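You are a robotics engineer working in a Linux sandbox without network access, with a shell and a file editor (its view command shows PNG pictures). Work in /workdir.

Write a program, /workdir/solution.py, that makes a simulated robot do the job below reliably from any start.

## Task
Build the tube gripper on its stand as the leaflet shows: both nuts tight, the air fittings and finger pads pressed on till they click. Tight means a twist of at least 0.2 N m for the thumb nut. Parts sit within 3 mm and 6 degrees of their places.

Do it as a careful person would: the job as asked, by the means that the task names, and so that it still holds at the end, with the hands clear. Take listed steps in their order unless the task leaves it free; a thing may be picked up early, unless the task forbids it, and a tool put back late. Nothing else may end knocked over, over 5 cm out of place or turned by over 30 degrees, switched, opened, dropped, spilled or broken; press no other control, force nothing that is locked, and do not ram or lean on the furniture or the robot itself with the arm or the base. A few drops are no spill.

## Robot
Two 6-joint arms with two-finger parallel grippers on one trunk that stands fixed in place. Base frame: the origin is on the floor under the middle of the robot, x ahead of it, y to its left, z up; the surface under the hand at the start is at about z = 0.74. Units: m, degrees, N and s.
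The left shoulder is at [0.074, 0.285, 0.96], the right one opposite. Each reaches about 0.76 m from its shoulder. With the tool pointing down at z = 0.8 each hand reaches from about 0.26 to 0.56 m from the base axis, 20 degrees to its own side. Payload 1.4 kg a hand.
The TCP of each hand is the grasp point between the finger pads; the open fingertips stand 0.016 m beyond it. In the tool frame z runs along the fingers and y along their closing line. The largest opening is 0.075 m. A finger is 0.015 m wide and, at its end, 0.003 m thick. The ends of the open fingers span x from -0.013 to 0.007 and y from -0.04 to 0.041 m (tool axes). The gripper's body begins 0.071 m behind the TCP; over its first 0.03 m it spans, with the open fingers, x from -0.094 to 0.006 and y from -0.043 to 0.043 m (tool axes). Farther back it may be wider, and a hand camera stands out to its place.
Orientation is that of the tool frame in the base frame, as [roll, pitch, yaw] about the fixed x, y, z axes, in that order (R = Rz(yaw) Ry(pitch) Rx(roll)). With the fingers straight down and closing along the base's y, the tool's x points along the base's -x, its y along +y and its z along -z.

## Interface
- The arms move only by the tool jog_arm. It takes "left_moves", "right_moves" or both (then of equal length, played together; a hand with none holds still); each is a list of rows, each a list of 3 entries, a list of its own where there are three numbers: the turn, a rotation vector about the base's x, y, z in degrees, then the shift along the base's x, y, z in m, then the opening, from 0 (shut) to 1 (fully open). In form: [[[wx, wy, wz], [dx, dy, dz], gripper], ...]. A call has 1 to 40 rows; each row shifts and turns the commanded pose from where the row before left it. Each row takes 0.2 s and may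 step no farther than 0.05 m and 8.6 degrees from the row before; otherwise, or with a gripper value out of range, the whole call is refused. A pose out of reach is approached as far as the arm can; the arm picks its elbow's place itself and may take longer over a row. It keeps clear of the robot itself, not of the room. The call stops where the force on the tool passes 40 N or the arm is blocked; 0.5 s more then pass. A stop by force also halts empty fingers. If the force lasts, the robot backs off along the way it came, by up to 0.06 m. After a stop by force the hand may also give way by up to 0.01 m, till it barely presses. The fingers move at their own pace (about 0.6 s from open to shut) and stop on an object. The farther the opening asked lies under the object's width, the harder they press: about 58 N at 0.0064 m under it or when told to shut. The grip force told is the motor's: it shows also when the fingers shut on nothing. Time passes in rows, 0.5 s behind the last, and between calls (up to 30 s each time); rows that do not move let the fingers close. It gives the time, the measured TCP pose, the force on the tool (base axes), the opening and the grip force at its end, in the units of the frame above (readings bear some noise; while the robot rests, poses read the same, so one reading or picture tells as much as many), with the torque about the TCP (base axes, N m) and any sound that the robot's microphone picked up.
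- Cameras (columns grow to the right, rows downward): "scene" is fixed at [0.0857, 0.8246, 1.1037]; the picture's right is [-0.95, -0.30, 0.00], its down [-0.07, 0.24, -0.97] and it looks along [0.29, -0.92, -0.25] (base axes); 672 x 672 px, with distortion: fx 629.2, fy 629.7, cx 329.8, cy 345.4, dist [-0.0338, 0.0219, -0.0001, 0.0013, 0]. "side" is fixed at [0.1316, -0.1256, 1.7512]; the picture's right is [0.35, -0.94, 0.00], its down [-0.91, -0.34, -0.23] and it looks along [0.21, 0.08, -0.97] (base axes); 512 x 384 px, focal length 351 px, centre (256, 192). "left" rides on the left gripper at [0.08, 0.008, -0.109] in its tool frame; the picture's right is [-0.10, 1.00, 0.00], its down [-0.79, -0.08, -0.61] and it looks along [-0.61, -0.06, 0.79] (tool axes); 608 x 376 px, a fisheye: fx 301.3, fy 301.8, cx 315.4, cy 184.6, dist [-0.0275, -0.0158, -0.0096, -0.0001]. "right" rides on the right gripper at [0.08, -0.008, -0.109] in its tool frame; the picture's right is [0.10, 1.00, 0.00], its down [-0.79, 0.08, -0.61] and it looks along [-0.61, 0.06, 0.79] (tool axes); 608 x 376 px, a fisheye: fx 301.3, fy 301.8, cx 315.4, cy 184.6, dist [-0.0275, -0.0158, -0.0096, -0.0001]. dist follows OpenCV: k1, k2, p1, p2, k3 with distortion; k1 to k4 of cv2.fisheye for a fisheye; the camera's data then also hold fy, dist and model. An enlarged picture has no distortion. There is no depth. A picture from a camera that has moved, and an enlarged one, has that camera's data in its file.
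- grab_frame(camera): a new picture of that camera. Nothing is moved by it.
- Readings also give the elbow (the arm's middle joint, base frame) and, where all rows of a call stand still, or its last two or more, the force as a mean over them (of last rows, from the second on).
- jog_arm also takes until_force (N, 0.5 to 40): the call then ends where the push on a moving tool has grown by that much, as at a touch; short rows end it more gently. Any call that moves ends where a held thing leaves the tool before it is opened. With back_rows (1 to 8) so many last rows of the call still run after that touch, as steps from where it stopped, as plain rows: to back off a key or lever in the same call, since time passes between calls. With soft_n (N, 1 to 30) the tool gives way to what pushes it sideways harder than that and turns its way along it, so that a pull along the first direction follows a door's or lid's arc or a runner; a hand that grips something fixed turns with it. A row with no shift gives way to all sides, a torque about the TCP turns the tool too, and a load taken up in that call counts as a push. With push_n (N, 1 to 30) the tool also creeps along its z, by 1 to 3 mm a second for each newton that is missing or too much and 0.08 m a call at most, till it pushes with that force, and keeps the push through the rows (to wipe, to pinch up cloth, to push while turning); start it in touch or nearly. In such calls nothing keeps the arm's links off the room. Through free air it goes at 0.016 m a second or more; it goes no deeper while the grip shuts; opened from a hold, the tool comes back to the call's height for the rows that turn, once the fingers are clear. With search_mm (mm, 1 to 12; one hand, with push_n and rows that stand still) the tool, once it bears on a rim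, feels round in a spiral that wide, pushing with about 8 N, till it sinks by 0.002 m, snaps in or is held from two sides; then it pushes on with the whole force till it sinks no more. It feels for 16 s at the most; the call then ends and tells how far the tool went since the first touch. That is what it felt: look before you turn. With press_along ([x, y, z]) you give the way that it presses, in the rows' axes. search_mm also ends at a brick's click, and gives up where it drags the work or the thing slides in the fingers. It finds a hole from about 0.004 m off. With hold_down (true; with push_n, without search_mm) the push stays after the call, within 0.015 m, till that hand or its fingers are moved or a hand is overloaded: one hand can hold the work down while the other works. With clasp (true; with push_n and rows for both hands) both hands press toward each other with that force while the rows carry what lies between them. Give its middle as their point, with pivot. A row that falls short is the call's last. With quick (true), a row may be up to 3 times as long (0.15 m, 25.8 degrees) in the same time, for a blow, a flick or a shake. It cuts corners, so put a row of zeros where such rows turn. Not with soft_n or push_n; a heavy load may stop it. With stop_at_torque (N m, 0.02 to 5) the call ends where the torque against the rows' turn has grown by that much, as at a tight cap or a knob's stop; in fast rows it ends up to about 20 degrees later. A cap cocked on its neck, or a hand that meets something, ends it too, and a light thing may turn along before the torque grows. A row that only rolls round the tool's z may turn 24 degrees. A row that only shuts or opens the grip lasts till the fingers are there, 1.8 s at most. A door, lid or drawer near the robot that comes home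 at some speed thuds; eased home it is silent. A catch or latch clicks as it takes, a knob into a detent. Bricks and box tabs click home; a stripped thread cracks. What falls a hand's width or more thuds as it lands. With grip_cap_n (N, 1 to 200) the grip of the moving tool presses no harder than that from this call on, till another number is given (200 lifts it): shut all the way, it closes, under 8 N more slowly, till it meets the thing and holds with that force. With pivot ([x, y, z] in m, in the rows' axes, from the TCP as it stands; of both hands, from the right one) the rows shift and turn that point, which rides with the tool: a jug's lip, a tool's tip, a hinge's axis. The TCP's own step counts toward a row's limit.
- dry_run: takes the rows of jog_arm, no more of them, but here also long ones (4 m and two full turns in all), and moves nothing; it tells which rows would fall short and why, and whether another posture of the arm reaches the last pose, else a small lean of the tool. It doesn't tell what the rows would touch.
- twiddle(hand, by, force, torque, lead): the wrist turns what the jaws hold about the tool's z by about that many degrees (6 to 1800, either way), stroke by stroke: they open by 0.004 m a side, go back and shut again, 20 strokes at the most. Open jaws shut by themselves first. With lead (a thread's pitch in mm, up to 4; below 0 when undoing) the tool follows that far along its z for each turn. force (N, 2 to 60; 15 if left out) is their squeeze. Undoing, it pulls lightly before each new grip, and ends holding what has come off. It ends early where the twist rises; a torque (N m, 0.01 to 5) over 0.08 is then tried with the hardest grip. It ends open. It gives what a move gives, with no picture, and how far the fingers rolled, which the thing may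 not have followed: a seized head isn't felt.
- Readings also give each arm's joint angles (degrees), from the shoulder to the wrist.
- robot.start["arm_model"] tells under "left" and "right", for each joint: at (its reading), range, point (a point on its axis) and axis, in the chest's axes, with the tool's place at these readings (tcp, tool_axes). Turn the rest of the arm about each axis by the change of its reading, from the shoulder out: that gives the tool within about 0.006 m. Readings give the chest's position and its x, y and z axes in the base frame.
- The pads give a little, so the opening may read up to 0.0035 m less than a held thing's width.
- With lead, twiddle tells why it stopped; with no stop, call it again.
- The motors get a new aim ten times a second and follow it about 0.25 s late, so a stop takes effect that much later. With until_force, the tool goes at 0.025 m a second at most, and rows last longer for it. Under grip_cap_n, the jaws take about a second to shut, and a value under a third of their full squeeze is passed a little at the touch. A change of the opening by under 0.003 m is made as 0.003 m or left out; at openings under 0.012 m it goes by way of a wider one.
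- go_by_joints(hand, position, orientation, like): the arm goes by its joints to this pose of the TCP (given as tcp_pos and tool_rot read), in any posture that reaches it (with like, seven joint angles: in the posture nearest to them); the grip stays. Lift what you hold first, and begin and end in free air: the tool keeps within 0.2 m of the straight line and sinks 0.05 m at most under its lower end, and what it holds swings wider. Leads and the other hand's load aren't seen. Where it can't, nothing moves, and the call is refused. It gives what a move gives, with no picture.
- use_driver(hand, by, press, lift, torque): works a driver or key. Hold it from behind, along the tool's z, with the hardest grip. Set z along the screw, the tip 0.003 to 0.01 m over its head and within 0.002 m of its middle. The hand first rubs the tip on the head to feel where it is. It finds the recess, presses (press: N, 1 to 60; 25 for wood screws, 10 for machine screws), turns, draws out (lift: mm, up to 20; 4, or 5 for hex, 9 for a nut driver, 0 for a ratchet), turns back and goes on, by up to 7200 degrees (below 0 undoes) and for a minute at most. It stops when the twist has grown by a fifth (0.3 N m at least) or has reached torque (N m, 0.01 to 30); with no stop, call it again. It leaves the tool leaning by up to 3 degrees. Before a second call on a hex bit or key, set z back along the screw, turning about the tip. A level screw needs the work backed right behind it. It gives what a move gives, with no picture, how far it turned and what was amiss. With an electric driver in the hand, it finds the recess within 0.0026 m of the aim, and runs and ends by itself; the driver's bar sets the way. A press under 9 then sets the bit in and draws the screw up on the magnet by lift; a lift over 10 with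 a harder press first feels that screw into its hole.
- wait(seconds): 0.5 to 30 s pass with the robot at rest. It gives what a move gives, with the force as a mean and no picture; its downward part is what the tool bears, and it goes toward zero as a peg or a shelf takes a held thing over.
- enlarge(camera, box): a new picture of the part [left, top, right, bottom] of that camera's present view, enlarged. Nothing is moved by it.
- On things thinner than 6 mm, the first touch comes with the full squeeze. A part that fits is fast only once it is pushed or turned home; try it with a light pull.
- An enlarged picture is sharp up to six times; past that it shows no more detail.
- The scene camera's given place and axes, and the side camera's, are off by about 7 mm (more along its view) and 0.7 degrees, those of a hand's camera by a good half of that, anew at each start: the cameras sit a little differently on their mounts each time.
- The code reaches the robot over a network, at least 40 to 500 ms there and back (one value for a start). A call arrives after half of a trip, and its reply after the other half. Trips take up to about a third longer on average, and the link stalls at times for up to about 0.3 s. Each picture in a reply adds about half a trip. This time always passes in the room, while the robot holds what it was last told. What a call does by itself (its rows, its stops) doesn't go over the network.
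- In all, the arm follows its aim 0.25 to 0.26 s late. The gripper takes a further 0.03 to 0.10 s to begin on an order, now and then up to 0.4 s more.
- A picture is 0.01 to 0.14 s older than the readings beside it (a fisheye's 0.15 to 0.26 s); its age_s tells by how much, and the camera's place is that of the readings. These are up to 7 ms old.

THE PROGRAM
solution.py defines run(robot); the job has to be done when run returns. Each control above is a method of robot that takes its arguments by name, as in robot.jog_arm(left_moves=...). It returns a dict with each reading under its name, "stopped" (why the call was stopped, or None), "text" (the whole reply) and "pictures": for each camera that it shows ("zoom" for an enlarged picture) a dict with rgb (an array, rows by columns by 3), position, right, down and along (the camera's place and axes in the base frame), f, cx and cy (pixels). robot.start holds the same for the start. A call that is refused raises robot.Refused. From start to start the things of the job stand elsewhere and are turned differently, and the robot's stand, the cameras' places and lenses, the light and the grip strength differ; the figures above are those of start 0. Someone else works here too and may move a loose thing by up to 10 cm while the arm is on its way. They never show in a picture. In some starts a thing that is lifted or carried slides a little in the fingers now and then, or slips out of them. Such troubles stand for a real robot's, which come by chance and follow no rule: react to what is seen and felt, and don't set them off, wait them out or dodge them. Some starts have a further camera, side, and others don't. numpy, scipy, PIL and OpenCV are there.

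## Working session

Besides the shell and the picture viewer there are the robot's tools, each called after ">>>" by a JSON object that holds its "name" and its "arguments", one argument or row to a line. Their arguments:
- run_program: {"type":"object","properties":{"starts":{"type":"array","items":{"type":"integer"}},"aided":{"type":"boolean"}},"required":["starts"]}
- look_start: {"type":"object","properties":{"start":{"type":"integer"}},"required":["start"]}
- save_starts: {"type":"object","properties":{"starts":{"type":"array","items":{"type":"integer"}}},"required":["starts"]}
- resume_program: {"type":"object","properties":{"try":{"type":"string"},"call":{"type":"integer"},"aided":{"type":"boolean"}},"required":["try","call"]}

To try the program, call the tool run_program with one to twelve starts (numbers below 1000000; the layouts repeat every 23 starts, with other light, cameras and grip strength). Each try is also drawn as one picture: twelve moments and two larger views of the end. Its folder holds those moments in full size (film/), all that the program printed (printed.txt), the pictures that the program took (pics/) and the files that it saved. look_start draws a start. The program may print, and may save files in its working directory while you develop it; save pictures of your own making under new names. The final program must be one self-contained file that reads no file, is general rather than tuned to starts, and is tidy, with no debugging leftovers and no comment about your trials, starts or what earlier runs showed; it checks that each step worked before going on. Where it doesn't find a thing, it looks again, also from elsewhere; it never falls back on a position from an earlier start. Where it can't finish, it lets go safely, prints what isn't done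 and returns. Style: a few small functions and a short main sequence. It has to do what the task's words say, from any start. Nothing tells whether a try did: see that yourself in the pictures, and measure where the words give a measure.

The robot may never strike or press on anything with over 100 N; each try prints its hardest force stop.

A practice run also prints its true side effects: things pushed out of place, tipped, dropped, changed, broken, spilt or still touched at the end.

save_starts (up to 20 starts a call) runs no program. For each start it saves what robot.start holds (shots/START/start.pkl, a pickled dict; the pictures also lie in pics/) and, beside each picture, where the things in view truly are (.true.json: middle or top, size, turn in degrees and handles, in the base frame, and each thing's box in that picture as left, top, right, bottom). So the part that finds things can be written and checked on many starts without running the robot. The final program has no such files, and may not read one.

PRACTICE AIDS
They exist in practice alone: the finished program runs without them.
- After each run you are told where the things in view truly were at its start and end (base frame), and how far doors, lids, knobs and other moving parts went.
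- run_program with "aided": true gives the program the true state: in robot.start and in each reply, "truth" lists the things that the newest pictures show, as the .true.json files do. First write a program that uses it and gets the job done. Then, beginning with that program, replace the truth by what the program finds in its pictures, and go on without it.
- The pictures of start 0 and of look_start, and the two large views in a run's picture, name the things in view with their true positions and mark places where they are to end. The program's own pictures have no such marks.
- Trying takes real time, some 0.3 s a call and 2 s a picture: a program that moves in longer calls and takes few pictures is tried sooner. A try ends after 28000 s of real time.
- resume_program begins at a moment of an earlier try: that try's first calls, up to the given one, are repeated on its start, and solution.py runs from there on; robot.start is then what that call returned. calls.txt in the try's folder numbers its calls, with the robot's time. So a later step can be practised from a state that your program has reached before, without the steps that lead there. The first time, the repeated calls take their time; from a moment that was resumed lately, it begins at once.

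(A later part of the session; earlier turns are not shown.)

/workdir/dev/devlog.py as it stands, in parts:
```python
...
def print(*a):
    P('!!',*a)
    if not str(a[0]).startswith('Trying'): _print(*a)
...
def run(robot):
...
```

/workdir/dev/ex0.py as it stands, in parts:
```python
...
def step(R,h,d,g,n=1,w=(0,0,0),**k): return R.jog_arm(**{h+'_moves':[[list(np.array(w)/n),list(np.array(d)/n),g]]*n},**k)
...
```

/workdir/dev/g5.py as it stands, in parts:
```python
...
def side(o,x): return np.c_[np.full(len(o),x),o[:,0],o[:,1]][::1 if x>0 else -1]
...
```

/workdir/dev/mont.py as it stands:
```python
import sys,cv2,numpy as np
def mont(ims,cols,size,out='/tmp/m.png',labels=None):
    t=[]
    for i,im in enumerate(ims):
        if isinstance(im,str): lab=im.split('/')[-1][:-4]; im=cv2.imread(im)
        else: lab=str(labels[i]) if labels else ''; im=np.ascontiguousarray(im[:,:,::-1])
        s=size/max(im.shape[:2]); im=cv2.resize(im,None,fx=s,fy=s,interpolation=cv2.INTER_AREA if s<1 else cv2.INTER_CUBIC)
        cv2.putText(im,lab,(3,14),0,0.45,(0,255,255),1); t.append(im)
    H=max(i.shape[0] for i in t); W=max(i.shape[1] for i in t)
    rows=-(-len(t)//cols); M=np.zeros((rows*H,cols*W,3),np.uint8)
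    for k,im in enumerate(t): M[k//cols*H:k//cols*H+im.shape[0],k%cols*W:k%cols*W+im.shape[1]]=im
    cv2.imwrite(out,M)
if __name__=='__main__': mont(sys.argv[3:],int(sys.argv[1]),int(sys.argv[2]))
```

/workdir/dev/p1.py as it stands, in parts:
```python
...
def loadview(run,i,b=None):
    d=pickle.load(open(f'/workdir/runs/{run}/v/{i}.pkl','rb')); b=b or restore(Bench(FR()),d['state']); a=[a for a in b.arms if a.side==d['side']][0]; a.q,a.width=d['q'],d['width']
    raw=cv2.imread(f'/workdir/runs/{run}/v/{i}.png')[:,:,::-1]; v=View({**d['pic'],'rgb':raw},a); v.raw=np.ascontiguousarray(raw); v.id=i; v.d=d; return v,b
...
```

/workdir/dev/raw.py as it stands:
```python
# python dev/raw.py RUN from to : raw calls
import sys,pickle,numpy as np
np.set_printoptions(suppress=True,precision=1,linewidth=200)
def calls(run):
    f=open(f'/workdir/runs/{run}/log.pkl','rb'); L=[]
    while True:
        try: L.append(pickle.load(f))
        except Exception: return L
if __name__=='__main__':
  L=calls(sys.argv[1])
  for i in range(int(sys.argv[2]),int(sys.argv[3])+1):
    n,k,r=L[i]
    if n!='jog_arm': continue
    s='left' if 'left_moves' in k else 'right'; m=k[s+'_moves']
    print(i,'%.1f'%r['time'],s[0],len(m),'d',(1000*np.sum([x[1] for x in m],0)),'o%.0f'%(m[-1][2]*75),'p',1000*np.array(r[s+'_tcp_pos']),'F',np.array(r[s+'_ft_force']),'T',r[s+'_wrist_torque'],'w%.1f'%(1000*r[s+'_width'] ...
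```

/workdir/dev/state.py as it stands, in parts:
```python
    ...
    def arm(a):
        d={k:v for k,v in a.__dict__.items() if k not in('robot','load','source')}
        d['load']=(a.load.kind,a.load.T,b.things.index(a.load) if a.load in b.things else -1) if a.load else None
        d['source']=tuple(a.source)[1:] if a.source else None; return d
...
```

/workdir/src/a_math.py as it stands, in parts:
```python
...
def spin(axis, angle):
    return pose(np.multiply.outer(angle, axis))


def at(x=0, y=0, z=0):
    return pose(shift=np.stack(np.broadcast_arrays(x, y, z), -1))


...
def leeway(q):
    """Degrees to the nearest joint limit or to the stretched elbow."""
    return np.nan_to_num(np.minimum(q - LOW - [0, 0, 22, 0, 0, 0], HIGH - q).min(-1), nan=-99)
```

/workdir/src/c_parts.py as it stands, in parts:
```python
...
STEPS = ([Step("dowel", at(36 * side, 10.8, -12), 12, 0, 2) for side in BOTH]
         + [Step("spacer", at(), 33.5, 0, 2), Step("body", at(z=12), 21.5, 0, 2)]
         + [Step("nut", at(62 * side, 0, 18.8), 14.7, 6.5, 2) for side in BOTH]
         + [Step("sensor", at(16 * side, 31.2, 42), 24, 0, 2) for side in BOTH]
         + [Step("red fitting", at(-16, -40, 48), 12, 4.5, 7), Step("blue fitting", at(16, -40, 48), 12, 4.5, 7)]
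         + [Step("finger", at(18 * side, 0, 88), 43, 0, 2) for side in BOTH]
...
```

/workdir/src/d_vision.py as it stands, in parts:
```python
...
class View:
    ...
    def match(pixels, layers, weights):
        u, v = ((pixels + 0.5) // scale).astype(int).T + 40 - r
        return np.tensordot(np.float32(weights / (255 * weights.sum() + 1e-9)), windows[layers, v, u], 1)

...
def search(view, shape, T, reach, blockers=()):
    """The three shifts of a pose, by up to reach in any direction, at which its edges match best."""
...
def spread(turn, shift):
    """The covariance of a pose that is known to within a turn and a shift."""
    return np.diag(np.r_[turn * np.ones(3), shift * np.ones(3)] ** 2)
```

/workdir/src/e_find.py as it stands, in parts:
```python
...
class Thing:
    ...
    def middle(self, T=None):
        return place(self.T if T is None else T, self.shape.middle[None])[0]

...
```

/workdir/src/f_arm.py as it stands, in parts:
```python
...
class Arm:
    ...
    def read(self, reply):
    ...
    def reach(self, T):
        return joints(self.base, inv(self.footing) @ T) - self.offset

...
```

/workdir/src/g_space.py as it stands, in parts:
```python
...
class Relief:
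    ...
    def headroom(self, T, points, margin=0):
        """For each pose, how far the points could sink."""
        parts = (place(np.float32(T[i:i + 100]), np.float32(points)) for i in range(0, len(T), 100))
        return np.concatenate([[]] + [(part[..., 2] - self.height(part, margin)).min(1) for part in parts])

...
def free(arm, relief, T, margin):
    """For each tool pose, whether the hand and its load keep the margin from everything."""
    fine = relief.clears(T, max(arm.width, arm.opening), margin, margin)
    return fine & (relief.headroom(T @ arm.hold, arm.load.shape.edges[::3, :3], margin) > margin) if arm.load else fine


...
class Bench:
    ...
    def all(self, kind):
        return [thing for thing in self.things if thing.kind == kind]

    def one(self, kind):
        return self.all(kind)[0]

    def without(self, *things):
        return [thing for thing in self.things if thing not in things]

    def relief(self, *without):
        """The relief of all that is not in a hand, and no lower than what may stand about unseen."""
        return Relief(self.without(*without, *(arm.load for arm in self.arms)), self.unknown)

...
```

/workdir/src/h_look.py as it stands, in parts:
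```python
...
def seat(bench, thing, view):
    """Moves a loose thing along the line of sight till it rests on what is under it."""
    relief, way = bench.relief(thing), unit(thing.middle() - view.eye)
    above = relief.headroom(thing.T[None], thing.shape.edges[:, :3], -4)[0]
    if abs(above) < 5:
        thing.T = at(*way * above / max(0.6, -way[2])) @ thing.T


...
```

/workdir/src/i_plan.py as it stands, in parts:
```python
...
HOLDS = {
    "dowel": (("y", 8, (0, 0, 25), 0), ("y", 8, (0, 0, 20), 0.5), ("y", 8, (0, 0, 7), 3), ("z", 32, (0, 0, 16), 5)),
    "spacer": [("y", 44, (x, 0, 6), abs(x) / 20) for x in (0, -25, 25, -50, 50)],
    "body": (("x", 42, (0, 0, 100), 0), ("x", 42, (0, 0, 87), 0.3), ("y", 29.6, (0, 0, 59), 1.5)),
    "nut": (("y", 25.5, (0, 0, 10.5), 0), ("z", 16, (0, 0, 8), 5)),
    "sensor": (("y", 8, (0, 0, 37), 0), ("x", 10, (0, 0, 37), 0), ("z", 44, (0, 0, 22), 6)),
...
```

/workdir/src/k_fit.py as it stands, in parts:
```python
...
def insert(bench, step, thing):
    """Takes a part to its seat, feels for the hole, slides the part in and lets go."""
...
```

```bash
cd /workdir && python - <<'E'
import sys; sys.path.insert(0,'dev'); from raw import *
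L=calls('035_start0')
for a,b in((385,468),(516,604)):
    out=[]
    for i in range(a,b):
        n,k,r=L[i]
        if n=='jog_arm':
            s='left' if 'left_moves' in k else 'right'; m=k[s+'_moves']
            if m[-1][2]*75<25: out.append('%.2f/%.0f'%(r[s+'_wrist_torque'][2],r[s+'_tcp_pos'][2]*1000%100)); last=(len(m),np.sum([x[0] for x in m],0),r[s+'_width'],r[s+'_grasp_force'],r[s+'_joint angles'])
    print(' '.join(out)); print(last)
E
awk -F'[][ ]' '$2>=223 && $2<=900' runs/035_start12/log.txt | grep -v "inspect" | cut -c1-170 | head -120
```

```text
0.08/18 0.12/17 0.08/17 0.08/17 0.10/17 0.11/17 0.08/17 0.10/17 0.19/17 0.10/17 0.15/16 0.09/16 0.09/17 0.09/17 -0.03/17 0.09/16 0.12/17 0.09/17 0.12/16 0.14/17 0.10/17 0.14/17 0.09/17 0.11/17 0.10/17 0.10/17 0.07/17 0.11/17 0.13/17 0.11/16 0.20/17 0.08/17 0.09/17 0.10/17 0.10/17 0.09/17 0.14/17 0.24/17 0.32/17 0.34/17 0.32/17
(13, array([  2. ,   1. , -60.6]), 0.0244, 34.2, [22.0, 60.8, 0.0, 56.1, 73.7, 73.5, 55.0])
0.03/23 0.06/27 0.07/27 0.07/27 0.09/27 0.10/27 0.08/27 0.08/27 0.05/27 0.07/27 0.09/27 0.06/27 0.08/27 0.04/27 0.05/26 0.10/27 0.04/26 0.09/27 0.08/26 0.04/26 0.07/27 0.07/27 0.06/27 0.07/27 0.05/26 0.03/26 0.03/27 0.08/27 0.07/27 0.07/26 0.05/27 0.07/27 0.02/26 0.07/26 0.07/27 0.04/27 0.20/27 0.36/28 0.28/27 0.30/28 0.47/27 0.43/27 0.34/27
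(13, array([ -1.2,   2.2, -59.7]), 0.0246, 36.4, [19.9, 33.8, 0.0, 104.6, 31.9, 69.0, 110.6])
[223 416s c84]    fit stand v 64 sup 0.79 col 0.78 turn [-0.   0.1  0.3] shift [ 1.4 -0.2 -0.5]
[223 416s c84] sighted dowel [-0.1 -0.6 -0.   0.2  0.   0.4]
[223 416s c84] DONE dowel failures 0 49s
[223 416s c84] CHECK step 1 dowel 223
[223 416s c84] - insert
[223 416s c84] plan dowel [557. -34. 766.] right w 8 open 24.0 24.0 tilt 30.0 30.0 q [ 28.  59.  65.  27.  -9. -13.] [48. 65. 48. 36. -2.  0.] final
[223 416s c84] - pick
[227 426s c85]    obs dowel v 65 sup 0.80 col 1.00 turn [ 0.   0.  -0.5] shift [-3.8  3.  -0. ]
[234 434s c85]    hold dowel v 66 sup 0.70 col 1.00 turn [ 3.5 -3.  -0.3] shift [ 1.3 -0.4 -2.6]
[234 434s c85] !! Trying again: the right arm has no free way
[234 434s c85] - recover
[236 436s c85] - put_down
[239 439s c85]    hold dowel v 67 sup 0.66 col 1.00 turn [ 0.5 -0.4  0.1] shift [ 0.4 -0.  -0.5]
[242 443s c85]     push [-0.  -0.  -1.5] left [-0.2  0.7  4.8] F [2.8, 1.2, 3.1] w 6.7
[247 449s c85]    fit stand v 68 sup 0.74 col 0.79 turn [ 0.  -0.  -0.4] shift [ 1.  -1.7  0.8]
[251 461s c86]    fit stand v 69 sup 0.78 col 0.87 turn [ 0.1 -0.3  0. ] shift [-1.   1.1 -0.9]
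[254 467s c86]    fit stand v 70 sup 0.84 col 0.67 turn [ 0.2 -0.1  0.1] shift [-0.7  0.3  0.9]
[254 467s c86] sighted dowel None
[254 467s c86] - survey ['dowel']
[316 574s c93] - insert
[316 574s c93] plan dowel [556. -32. 766.] right w 8 open 24.0 24.0 tilt 30.0 30.0 q [33. 64. 53. 41. 20. 44.] [48. 65. 48. 37. -1.  1.] final
[316 574s c93] - pick
[319 580s c93]    obs dowel v 90 sup 0.86 col 1.00 turn [-0.2  0.2 -1.2] shift [-0.   0.7 -0. ]
[327 589s c94]    hold dowel v 91 sup 0.66 col 1.00 turn [-0.9 -3.3 -0.1] shift [ 1.2 -0.2 -2.2]
[330 594s c94]    fit stand v 92 sup 0.72 col 0.87 turn [-0.3  0.4 -0.1] shift [ 1.4 -0.3  0.4]
[332 596s c94]    hold dowel v 93 sup 0.66 col 1.00 turn [ 0.3 -0.7 -0.1] shift [-1.2 -0.1  1.6]
[335 599s c94]    fit stand v 94 sup 0.72 col 0.84 turn [-0.  -0.  -0.1] shift [ 0.2 -0.2 -0. ]
[342 608s c94]     push [-0. -0. -2.] left [-0.6 -1.4  6. ] F [6.3, 7.2, 2.7] w 6.6
[344 609s c94]    hold dowel v 95 sup 0.66 col 1.00 turn [-0.1 -1.2  0.6] shift [ 1.6 -0.1 -2.5]
[344 609s c94] !! Trying again: a pose is beyond the right arm's reach
[344 609s c94] - recover
[346 612s c94] - put_down
[349 617s c94]    hold dowel v 96 sup 0.69 col 1.00 turn [-0.5 -1.7  0.3] shift [-0.1  0.1  0.2]
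[356 625s c95]     push [-0.  -0.  -1.5] left [ 0.9 -1.   4.9] F [7.4, 6.1, 1.7] w 6.6
[362 638s c95]    fit stand v 97 sup 0.85 col 0.87 turn [-0.  -0.   0.2] shift [-1.3 -0.7 -0.7]
[365 643s c95]    fit stand v 98 sup 0.78 col 0.81 turn [ 0.2 -0.1 -0.2] shift [ 0.2  0.5 -0.4]
[368 650s c96]    fit stand v 99 sup 0.85 col 0.68 turn [-0.3  0.1  0. ] shift [-0.6 -0.3 -0.1]
[368 650s c96] sighted dowel None
[368 650s c96] - survey ['dowel']
[375 666s c99] - insert
[375 666s c99] plan dowel [554. -29. 766.] left w 8 open 24.0 24.0 tilt 30.0 30.0 q [-32.  67.  48.  36.   5.  17.] [-21.  30. 112.   9.   2.  11.] final
[375 666s c99] - pick
[379 679s c99]    obs dowel v 102 sup 0.83 col 1.00 turn [-0.3  0.6 -0.3] shift [ 2.9 -5.7 -0. ]
[391 692s c99]    hold dowel v 103 sup 0.72 col 1.00 turn [-3.  -3.   0.4] shift [ 2.8 -0.  -5.1]
[394 697s c99]    fit stand v 104 sup 0.83 col 0.88 turn [0.3 0.  0.3] shift [0.6 1.  0.6]
[396 699s c100]    hold dowel v 105 sup 0.79 col 1.00 turn [2.  2.3 0.7] shift [-2.  -0.3  1.4]
[400 703s c100]    fit stand v 106 sup 0.80 col 0.87 turn [ 0.1 -0.1 -0.1] shift [ 0.1 -0.   0. ]
[405 710s c100]     push [-0. -0. -2.] left [ 0.2 -0.4  6.6] F [-2.6, 0.0, 6.4] w 6.7
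[407 711s c100]    hold dowel v 107 sup 0.65 col 1.00 turn [-3.  -2.2 -0.1] shift [ 2.9  0.3 -0.4]
[413 718s c100]    fit stand v 108 sup 0.82 col 0.91 turn [-0.  -0.  -0.3] shift [-0.5 -1.5 -0.2]
[420 726s c100]     push [-0. -0. -2.] left [-2.1 -0.2  6. ] F [-1.1, 0.6, 4.7] w 6.7
[424 731s c100]     push [-0. -0. -2.] left [0.5 0.  3.9] F [0.6, -0.6, 1.4] w 6.7
[431 739s c100]     push [-0. -0. -2.] left [0.1 1.1 0.5] F [-0.9, 0.4, 1.6] w 6.7
[432 741s c100]     push [-0. -0. -4.] left [-0.1  0.6  3. ] F [-0.8, 0.7, 3.0] w 6.7
[433 742s c100]     push [-0. -0. -6.] left [-0.3  3.   1.6] F [-0.6, 1.4, 5.0] w 6.7
[439 749s c101]    fit stand v 109 sup 0.85 col 0.78 turn [-0.2  0.1  0.1] shift [ 0.1 -0.1  0.2]
[439 749s c101] sighted dowel [ 0.1 -0.2 -0.1  0.2 -0.2  0.7]
[439 749s c101] DONE dowel failures 2 334s
[439 749s c101] CHECK step 2 spacer 439
[439 749s c101] - insert
[439 749s c101] plan spacer [326. 467. 756.] left w 44 open 60.0 60.0 tilt 1.0 0.0 q [ 28.  35. 113.  34.  -1.  34.] [-12.  38.  97.  47.  -1. -99.] final
[439 749s c101] - pick
[442 756s c102]    obs spacer v 110 sup 0.89 col 0.99 turn [-0.5 -0.1 -0.1] shift [-1.2 -1.3  0.1]
[452 767s c102]    hold spacer v 111 sup 0.90 col 0.99 turn [ 0.1 -0.1 -0.1] shift [ 0.7  0.  -2.7]
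[455 774s c102]    fit stand v 112 sup 0.86 col 0.69 turn [ 0.1 -0.4  0. ] shift [-1.2  0.3 -1.2]
[457 776s c102]    hold spacer v 113 sup 0.78 col 1.00 turn [ 0.3 -0.3  0. ] shift [-0.   0.  -0.2]
[461 781s c103]    fit stand v 114 sup 0.95 col 0.61 turn [0.3 0.  0. ] shift [0.3 1.1 1. ]
[468 790s c103]     push [-0. -0. -2.] left [0.4 1.  2. ] F [0.3, 0.2, -1.0] w 43.8
[469 792s c103]     push [-0. -0. -4.] left [-0.4  0.7  2.3] F [0.0, 0.3, 2.0] w 43.8
[475 801s c103]    fit stand v 115 sup 0.77 col 0.69 turn [ 0.   0.1 -0.3] shift [ 1.6 -1.9 -1.5]
[475 801s c103] sighted spacer [ 0.4 -0.4 -0.4 -0.9 -0.3  0.3]
[475 801s c103] DONE spacer failures 0 52s
[475 801s c103] CHECK step 3 body 475
[475 801s c103] - insert
[475 801s c104] plan body [469. 380. 811.] left w 42.0 open 58.0 58.0 tilt 15.0 15.0 q [11. 33. 90. 44.  1. 14.] [-18.  28.  88.  51.  -6. -14.] final
[475 801s c104] - pick
[478 806s c104]    obs body v 116 sup 0.74 col 0.86 turn [ 0.1 -0.   0.1] shift [ 0.9  0.3 -1.4]
[485 815s c105]    hold body v 117 sup 0.71 col 0.88 turn [-0.   0.  -0.2] shift [ 0.9 -0.1 -2.1]
[488 820s c105]    fit stand v 118 sup 0.68 col 0.72 turn [-0.6 -0.2  0.2] shift [0.5 1.6 1.2]
[490 822s c105]    hold body v 119 sup 0.72 col 0.86 turn [-0. -0. -0.] shift [ 0.1  0.  -0.2]
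[495 828s c105]    fit stand v 120 sup 0.74 col 0.67 turn [-0.4 -0.1  0.1] shift [ 0.1  1.  -0.4]
[502 837s c105]     push [-0. -0. -2.] left [-0.4 -0.7  1.2] F [0.3, 0.4, -2.7] w 41.7
[503 838s c105]     push [-0. -0. -4.] left [-0.5 -1.3  3.1] F [-5.1, 1.7, -1.9] w 41.7
[504 839s c105]     push [-0. -0. -6.] left [-0.8  1.6  2.9] F [-0.4, 0.3, 4.1] w 41.7
[505 841s c105]     push [-0. -0. -7.] left [-2.8  0.1  3.6] F [-0.7, -0.4, 2.2] w 41.7
[506 842s c105]     push [-0. -0. -7.] left [ 0.2 -3.4  3.4] F [3.8, -3.6, 5.0] w 41.7
[507 844s c106]     push [-0. -0. -8.] left [ 2.6 -0.4  3.5] F [4.2, -1.4, 4.9] w 41.7
[508 845s c106]     push [-0. -0. -8.] left [-2.9  4.5  3.7] F [-8.0, 3.0, 2.3] w 41.7
[508 845s c106] !! Trying again: the body jams
[508 845s c106] - recover
[510 848s c106] - put_down
[513 853s c106]    hold body v 121 sup 0.70 col 0.87 turn [0.  0.  0.1] shift [-0.  -0.1  0.1]
[516 857s c106]     push [-0.  -0.  -1.5] left [ 1.2 -0.1  5. ] F [1.9, -0.2, 0.3] w 41.7
[521 864s c106]    fit stand v 122 sup 0.82 col 0.61 turn [ 0.7  0.  -0.3] shift [ 0.2 -3.1 -1.1]
[524 868s c107]    fit stand v 123 sup 0.77 col 0.71 turn [-0.   0.5  0.2] shift [-0.4  0.5  1.7]
[527 874s c107]    fit stand v 124 sup 0.67 col 0.70 turn [ 0.4 -0.3  0.1] shift [-0.4  1.5 -0.8]
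[527 874s c107] sighted body None
[527 874s c107] - survey ['body']
[533 884s c112] - insert
[533 884s c112] plan body [471. 380. 810.] left w 42.0 open 58.0 58.0 tilt 30.0 30.0 q [ 12.  22. 110.  19.   3.  14.] [-21.  16. 108.  30. -12. -15.] final
[533 884s c112] - pick
[536 891s c112]    obs body v 127 sup 0.69 col 0.81 turn [ 0.1 -0.  -0.2] shift [ 1.4 -0.2 -0. ]
[543 900s c113]    hold body v 128 sup 0.73 col 0.81 turn [-0.1  0.  -0.1] shift [ 0.5  0.1 -2.8]
[546 905s c113]    fit stand v 129 sup 0.69 col 0.78 turn [0.8 0.  0.1] shift [2.  0.3 0. ]
[548 907s c113]    hold body v 130 sup 0.73 col 0.79 turn [-0. -0. -0.] shift [ 0.   0.  -0.2]
[552 911s c113]    fit stand v 131 sup 0.76 col 0.86 turn [ 0.9 -0.1 -0.2] shift [-0.8 -0.3  0.9]
[558 919s c113]     push [-0. -0. -2.] left [0.2 1.  0.9] F [-4.4, 1.4, -4.1] w 41.7
[559 921s c113]     push [-0. -0. -4.] left [-0.  -0.4  3.2] F [2.8, -2.0, 1.4] w 41.7
[560 922s c113]     push [-0. -0. -6.] left [-0.4  1.7  3.1] F [1.0, -0.1, 2.9] w 41.7
[561 923s c113]     push [-0. -0. -7.] left [-2.6 -0.   3.2] F [-3.6, -0.4, 0.8] w 41.7
[562 925s c113]     push [-0. -0. -7.] left [ 0.7 -3.1  3.7] F [2.0, -3.8, 4.5] w 41.7
[563 927s c113]     push [-0. -0. -8.] left [ 2.9 -0.9  3.8] F [4.0, -1.6, 4.8] w 41.7
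[564 929s c114]     push [-0. -0. -8.] left [-2.5  3.8  3.4] F [-2.3, 2.5, 2.4] w 41.7
[564 929s c114] !! Trying again: the body jams
[564 929s c114] - recover
[566 931s c114] - put_down
[569 936s c114]    hold body v 132 sup 0.73 col 0.80 turn [-0.  0.  0.] shift [ 0.  -0.   0.1]
[572 940s c114]     push [-0.  -0.  -1.5] left [ 0.1 -0.6  5.1] F [-0.8, 0.4, 1.7] w 41.7
[577 947s c114]    fit stand v 133 sup 0.82 col 0.68 turn [-1.  -0.2 -0.2] shift [-0.5 -2.  -2.4]
[580 952s c115]    fit stand v 134 sup 0.74 col 0.79 turn [-0.6  0.5  0.2] shift [-0.3  0.8  1.7]
```

```bash
cd /workdir && cat > /tmp/a.py <<'E'
exec(open('/workdir/dev/cmp.py').read().split("if __name__=='__main__':\n  for d")[0])
for run in('035_start0','035_start10','035_start12'):
    txt=open(f'/workdir/runs/{run}/log.txt').read().split('\n'); n=0
    for i,l in enumerate(txt):
        m=re.search(r'obs ([a-z ]+) v (\d+) sup (\S+)',l)
        if not m or n>11: continue
        n+=1
        v,b=loadview(run,int(m[2])); p=v.d['point']; t=min(b.all(m[1]),key=lambda t:norm(t.middle()-p))
        f=match(v,t,b.without(t),8,spread(3,4)); rel=b.relief(t); ab=rel.headroom(f.T[None],t.shape.edges[:,:3],-4)[0]
        h=re.search(r'hold .*shift (.*)',txt[i+1])
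        print(run[4:],m[1],m[2],v.arm.side[0],'sup %.2f'%f.support,'above %.1f'%ab,'sd z %.1f'%np.sqrt((f.T[:3,:3]@f.cov[3:,3:]@f.T[:3,:3].T)[2,2]),'dist %.0f'%norm(v.eye-t.middle()),'hold',h and h[1])
E
python /tmp/a.py
```

```text
start0 dowel 63 r sup 0.79 above 2.2 sd z 0.6 dist 183 hold [ 1.5 -0.1 -1.9]
start0 dowel 69 r sup 0.87 above 2.3 sd z 0.5 dist 186 hold [ 0.2 -0.2 -0.4]
start0 spacer 75 l sup 0.90 above 0.6 sd z 0.3 dist 228 hold [ 0.3 -0.5 -1.2]
start0 body 81 l sup 0.70 above 2.0 sd z 0.3 dist 203 hold [ 0.7 -0.1 -2. ]
start0 nut 87 r sup 0.69 above -1.2 sd z 0.3 dist 187 hold [-0.5  0.1  0.4]
start0 nut 95 r sup 0.51 above 1.0 sd z 0.3 dist 173 hold [-1.7  0.6  1.1]
start0 sensor 103 r sup 0.89 above -13.1 sd z 0.5 dist 183 hold [ 1.1 -0.8 -1.7]
start0 sensor 113 r sup 0.89 above -13.9 sd z 0.5 dist 183 hold [ 1.6 -0.4 -2.7]
start0 red fitting 119 l sup 0.77 above 7.6 sd z 0.4 dist 197 hold None
start0 red fitting 125 r sup 0.55 above 3.9 sd z 0.2 dist 173 hold None
start0 red fitting 131 r sup 0.58 above 2.6 sd z 0.2 dist 177 hold [ 1.8 -0.5 -3.3]
start0 blue fitting 147 r sup 0.59 above 3.6 sd z 0.3 dist 171 hold [ 1.2 -0.7 -3.5]
start10 dowel 58 l sup 0.25 above 8.1 sd z 1.4 dist 171 hold None
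start10 dowel 82 l sup 0.28 above 1.2 sd z 0.7 dist 168 hold None
start10 dowel 108 l sup 0.82 above 1.6 sd z 0.5 dist 182 hold [ 1.1 -0.2 -2.6]
start10 dowel 114 r sup 0.47 above 1.9 sd z 0.9 dist 186 hold [ 1.5 -0.1 -0.5]
start10 dowel 117 l sup 0.66 above 2.6 sd z 0.6 dist 192 hold None
start10 dowel 220 l sup 0.06 above -6.4 sd z 2.6 dist 174 hold None
start10 dowel 245 l sup 0.48 above 1.2 sd z 0.4 dist 170 hold None
start10 dowel 279 l sup 0.53 above -3.1 sd z 0.5 dist 167 hold None
start10 dowel 372 l sup 0.66 above 2.5 sd z 0.3 dist 167 hold [ 1.5  0.3 -5.4]
start10 dowel 438 l sup 0.84 above 3.1 sd z 0.3 dist 169 hold None
start12 dowel 59 l sup 0.73 above 2.8 sd z 0.7 dist 188 hold [ 2.1  0.2 -4.9]
start12 dowel 65 r sup 0.80 above 1.7 sd z 0.4 dist 181 hold [ 1.3 -0.4 -2.6]
start12 dowel 90 r sup 0.86 above 2.4 sd z 0.4 dist 178 hold [ 1.2 -0.2 -2.2]
start12 dowel 102 l sup 0.83 above 3.3 sd z 0.5 dist 172 hold [ 2.8 -0.  -5.1]
start12 spacer 110 l sup 0.89 above 2.4 sd z 0.2 dist 183 hold [ 0.7  0.  -2.7]
start12 body 116 l sup 0.74 above 1.8 sd z 0.3 dist 204 hold [ 0.9 -0.1 -2.1]
start12 body 127 l sup 0.69 above 1.8 sd z 0.2 dist 191 hold [ 0.5  0.1 -2.8]
start12 body 138 l sup 0.74 above 1.8 sd z 0.3 dist 203 hold None
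start12 body 144 l sup 0.73 above 1.7 sd z 0.3 dist 204 hold [ 0.6  0.2 -2.1]
start12 body 157 l sup 0.75 above 1.9 sd z 0.3 dist 205 hold [ 0.7  0.3 -2.2]
start12 body 168 l sup 0.69 above 2.0 sd z 0.2 dist 189 hold None
start12 body 191 l sup 0.69 above 1.9 sd z 0.2 dist 191 hold [ 0.5  0.3 -2.9]
```

```bash
cd /workdir && rm -f /tmp/m.png; python dev/mont.py 4 400 runs/035_start10/s/048* runs/035_start10/s/058* runs/035_start10/s/065* runs/035_start10/s/082* runs/035_start10/s/114* runs/035_start10/s/245* runs/035_start0/s/119* runs/035_start0/s/108* runs/035_start0/s/124* runs/035_start0/s/125* runs/035_start0/s/137* runs/035_start10/s/036*
```

```text
(no output)
```

View /tmp/m.png

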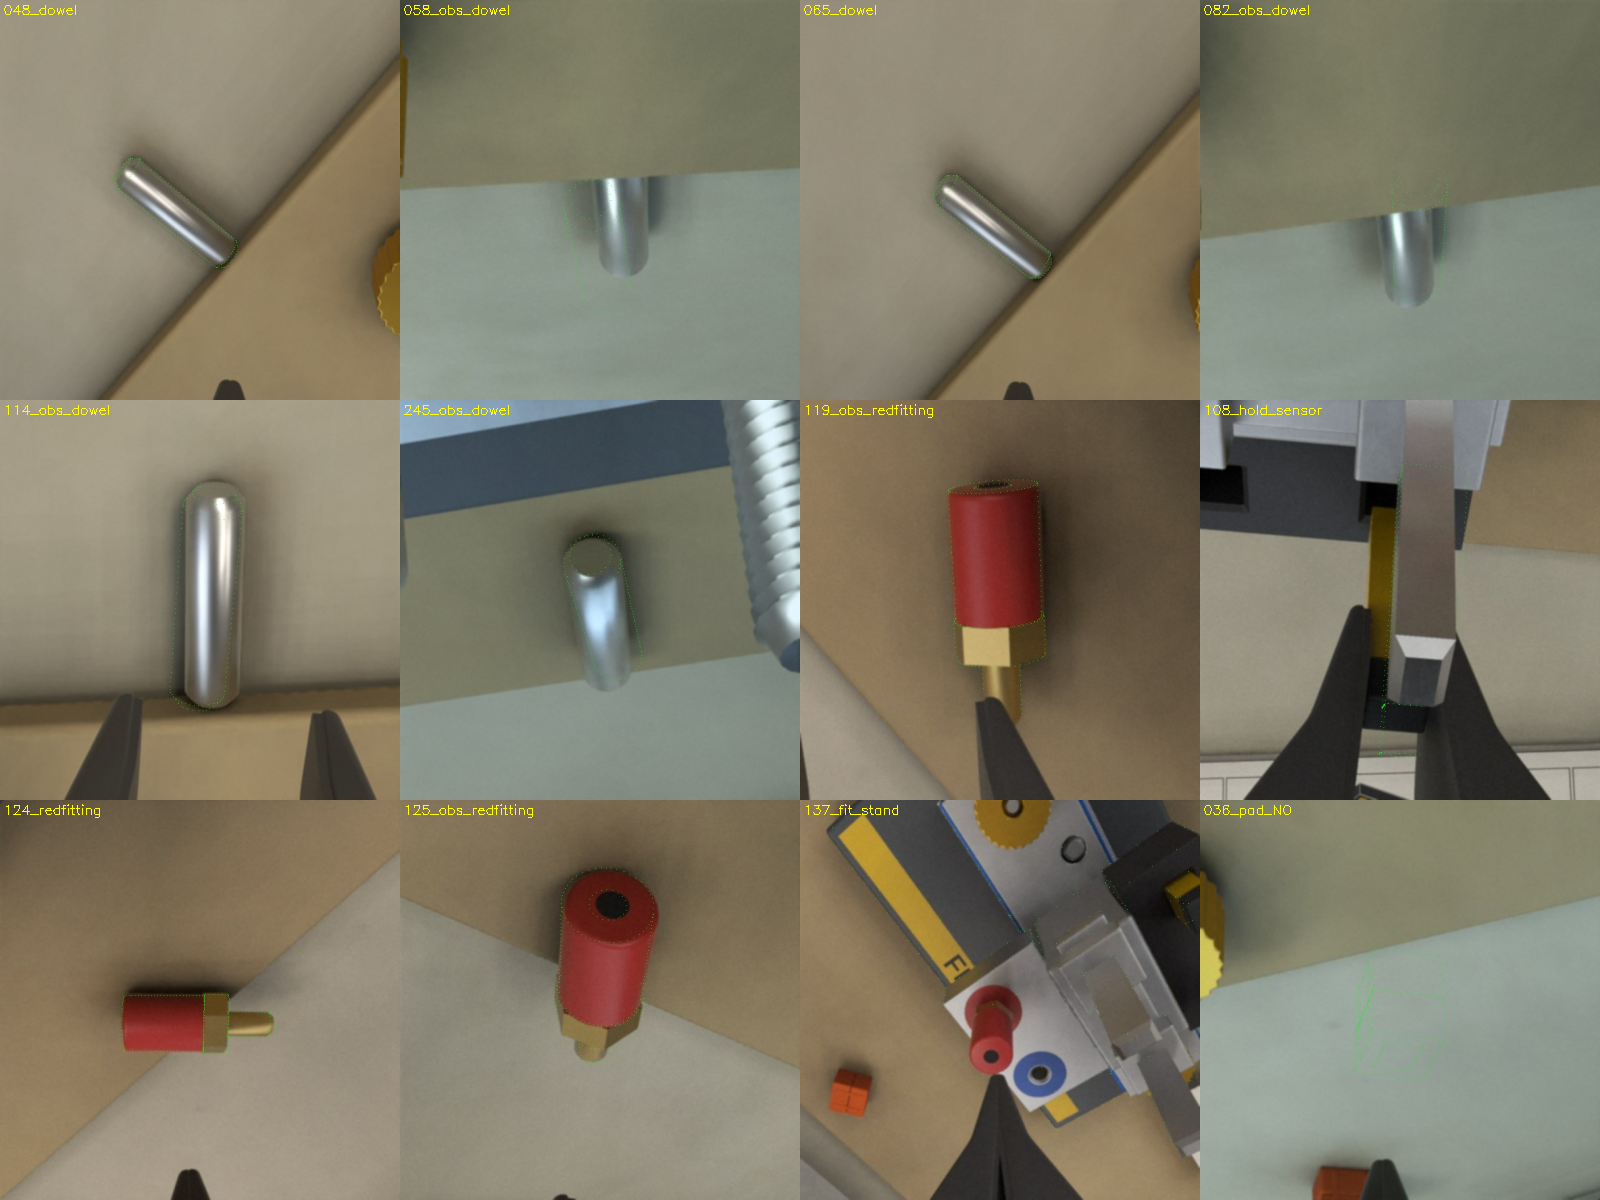

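```bash
cd /workdir && rm -f /tmp/m.png; R=runs/035_start12/s; python dev/mont.py 4 400 $R/065* $R/066* $R/093* $R/095* $R/102* $R/103* $R/105* $R/107* $R/106* $R/120* $R/138* runs/035_start0/s/176*; python dev/raw.py 035_start12 591 599 | cut -c1-130; grep -A3 "plan body" runs/035_start12/log.txt | grep "plan\|!!" | cut -c1-170
```

```text
593 976.0 l 2 d [  0.   -0.8 -25.1] o58 p [470.7 387.1 874. ] F [-2.9 -1.5  0.1] T [-0.04, 0.03, 0.0] w58.4  
594 977.1 l 1 d [-0.5  0.2 -3. ] o58 p [469.5 387.6 871.1] F [0.3 0.7 0.8] T [0.0, 0.07, 0.07] w58.4  
595 978.3 l 2 d [ -0.3  -0.4 -30. ] o58 p [470.  386.5 841.4] F [-2.9 -1.3  1.7] T [-0.01, 0.08, 0.02] w58.4  
596 979.7 l 1 d [0 0 0] o0 p [469.6 386.7 840.2] F [ 2.9 -0.1  1.4] T [-0.1, 0.07, -0.05] w53.4  
597 981.3 l 3 d [ 0.4 -0.4  3. ] o58 p [469.6 386.8 840.2] F [-0.3 -0.4  0.2] T [0.0, 0.01, 0.03] w58.4  
598 982.8 l 3 d [ 0.1  0.5 55.1] o58 p [468.9 387.2 891.1] F [-1.3 -0.4 -1.7] T [-0.01, -0.09, 0.02] w58.4  
599 985.2 l 7 d [ -93.7 -191.7  138.7] o0 p [ 378.1  195.2 1033.5] F [ 3.6 -0.7  1.1] T [-0.06, -0.04, -0.06] w0.0  
[475 801s c104] plan body [469. 380. 811.] left w 42.0 open 58.0 58.0 tilt 15.0 15.0 q [11. 33. 90. 44.  1. 14.] [-18.  28.  88.  51.  -6. -14.] final
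[533 884s c112] plan body [471. 380. 810.] left w 42.0 open 58.0 58.0 tilt 30.0 30.0 q [ 12.  22. 110.  19.   3.  14.] [-21.  16. 108.  30. -12. -15.] final
[589 968s c120] plan body [472. 380. 810.] left w 42.0 open 58.0 58.0 tilt 15.0 16.0 q [11. 35. 91. 41.  1. 14.] [-18.  28.  91.  48.  -6. -14.] final
[598 983s c121] !! Trying again: the fingers missed the body
[613 1008s c128] plan body [472. 379. 810.] left w 42.0 open 58.0 58.0 tilt 15.0 16.0 q [11. 34. 89. 44.  1. 14.] [-18.  27.  89.  51.  -6. -14.] final
[676 1099s c138] plan body [472. 381. 810.] left w 42.0 open 58.0 58.0 tilt 15.0 15.0 q [11. 34. 89. 44.  1. 14.] [-18.  27.  88.  51.  -6. -14.] final
[731 1182s c148] plan body [472. 381. 810.] left w 42.0 open 58.0 58.0 tilt 30.0 30.0 q [ 12.  24. 111.  17.   3.  14.] [-21.  17. 110.  27. -12. -15.] final
[740 1197s c149] !! Trying again: the fingers missed the body
[810 1324s c175] plan body [472. 380. 810.] left w 42.0 open 58.0 58.0 tilt 30.0 31.0 q [ 12.  22. 110.  19.   3.  14.] [-21.  15. 108.  29. -12. -15.] final
[895 1461s c193] plan body [473. 379. 810.] left w 42.0 open 58.0 58.0 tilt 15.0 16.0 q [11. 35. 90. 42.  1. 14.] [-18.  27.  91.  49.  -6. -14.] final
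[1038 1706s c231] plan body [474. 378. 810.] left w 42.0 open 58.0 58.0 tilt 15.0 16.0 q [11. 35. 90. 42.  1. 14.] [-18.  28.  91.  48.  -6. -14.] final
[1048 1723s c231] !! Trying again: the fingers missed the body
[1121 1857s c258] plan body [474. 378. 810.] left w 42.0 open 58.0 58.0 tilt 15.0 16.0 q [11. 35. 90. 42.  1. 14.] [-18.  27.  91.  49.  -6. -14.] final
```

View /tmp/m.png

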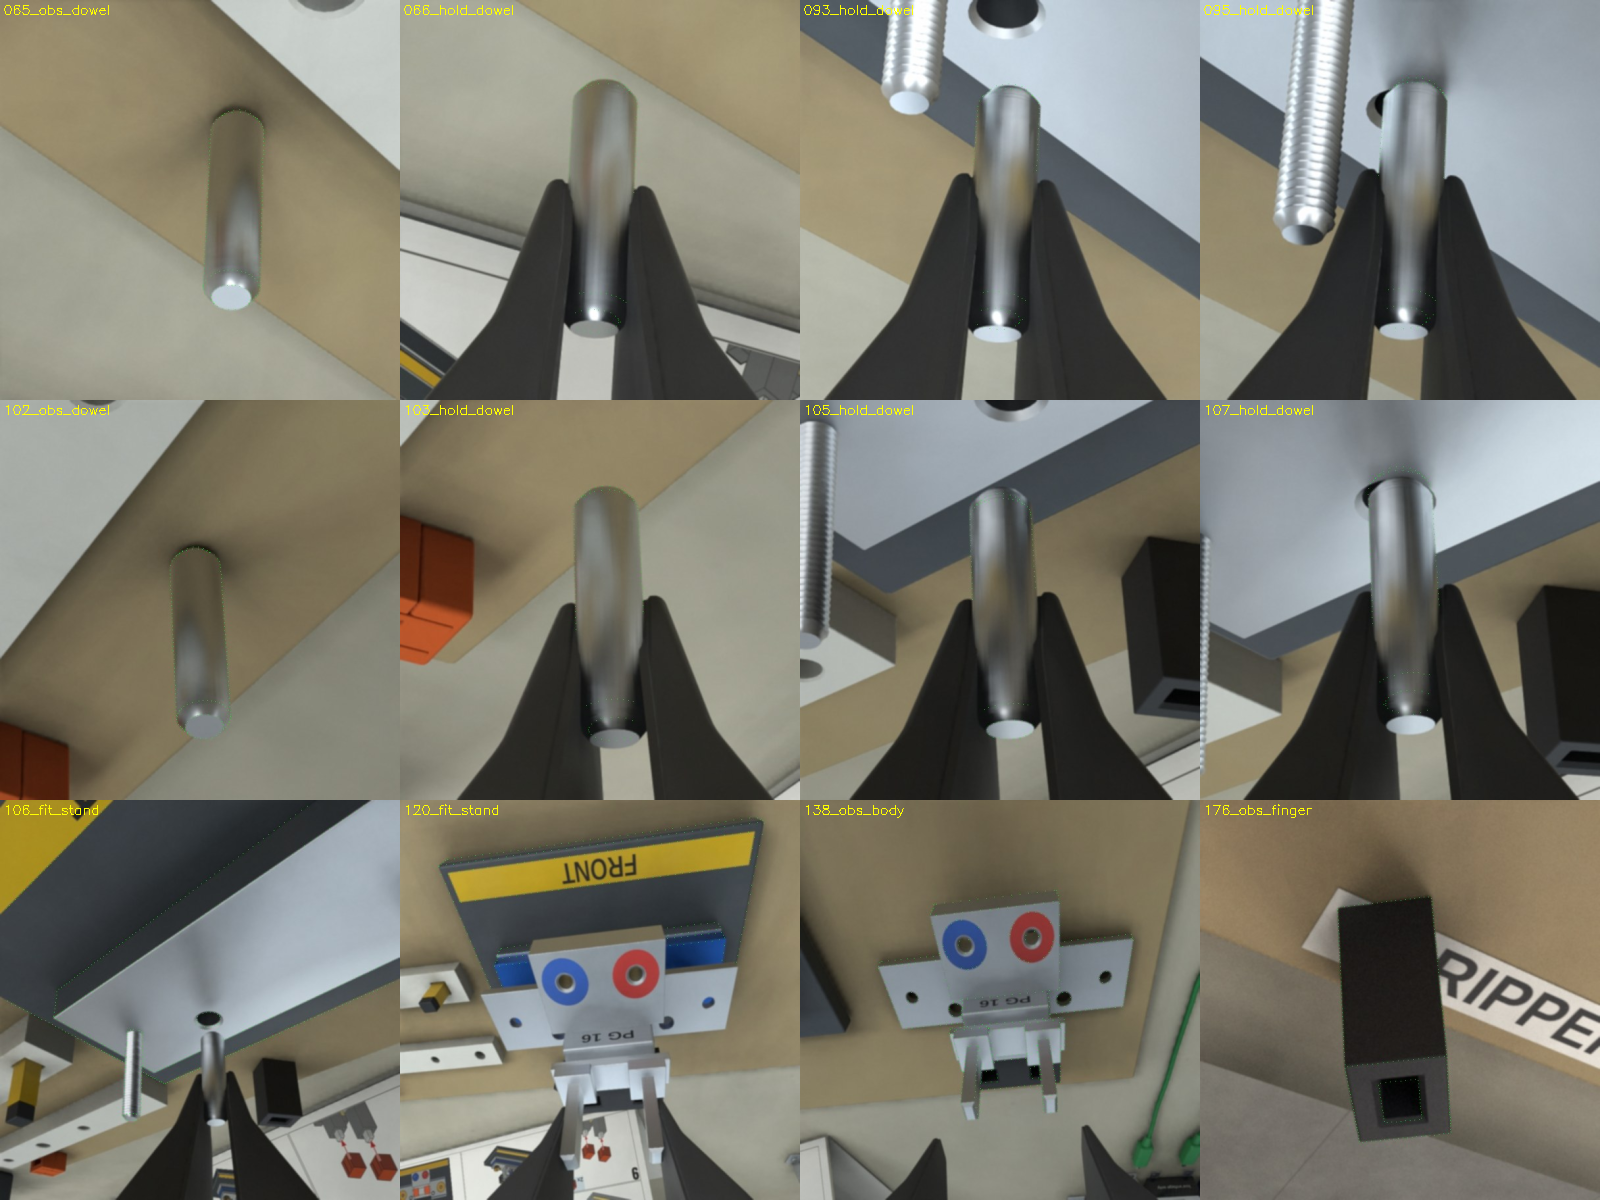

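```bash
cd /workdir && cat > /tmp/a.py <<'E'
exec(open('/workdir/dev/cmp.py').read().split("if __name__=='__main__':\n  for d")[0])
v,b=loadview('035_start12',66); arm=v.arm; t=arm.load; st=b.one('stand'); step=STEPS[1]
f=match(v,t,(),6,spread(5,2.5)); 
for hold in (arm.hold,inv(v.tool)@f.T):
  arm.hold=hold
  best=None
  for yaw in range(0,360,15):
    T=st.T@step.seat@spin(Z,yaw)@inv(hold); q=arm.reach(T)
    if not np.isnan(q).any() and abs(q[5])<8: 
        P=at(z=np.arange(0,130,10))@T; print(yaw,q,leeway(arm.reach(P)).round(),free(arm,b.relief(),P,12)*1,free(arm,b.relief(),P,2)*1)
print(arm.goal,[ (x.kind,x.middle().round()) for x in b.things if x.kind in HOLDS])
E
python /tmp/a.py
```

```text
90 [48.14 64.63 48.74 35.17 -2.23  0.3 ] [ 25.  24.  22.  21.  19.  17.  15.  12.   9.   4.  -3. -99. -99.] [0 0 0 1 1 1 1 1 1 1 1 1 1] [0 0 1 1 1 1 1 1 1 1 1 1 1]
90 [48.26 78.01 21.02 54.27 -2.13 -0.34] [ -3. -99. -99. -99. -99. -99. -99. -99. -99. -99. -99. -99. -99.] [0 0 0 1 1 1 1 1 1 1 1 1 1] [0 0 1 1 1 1 1 1 1 1 1 1 1]
[ 28.1   54.47  62.3   33.39  -8.79 -12.44] [('body', array([469., 380., 811.])), ('spacer', array([326., 467., 756.])), ('red fitting', array([294., -81., 757.])), ('pad', array([554., -92., 758.])), ('pad', array([232., 191., 750.])), ('nut', array([324.,  58., 758.])), ('nut', array([ 468., -101.,  758.])), ('sensor', array([454., -12., 775.])), ('sensor', array([453.,  34., 775.])), ('finger', array([552., 119., 767.])), ('finger', array([289., 252., 767.])), ('dowel', array([550., -32., 801.]))]
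```

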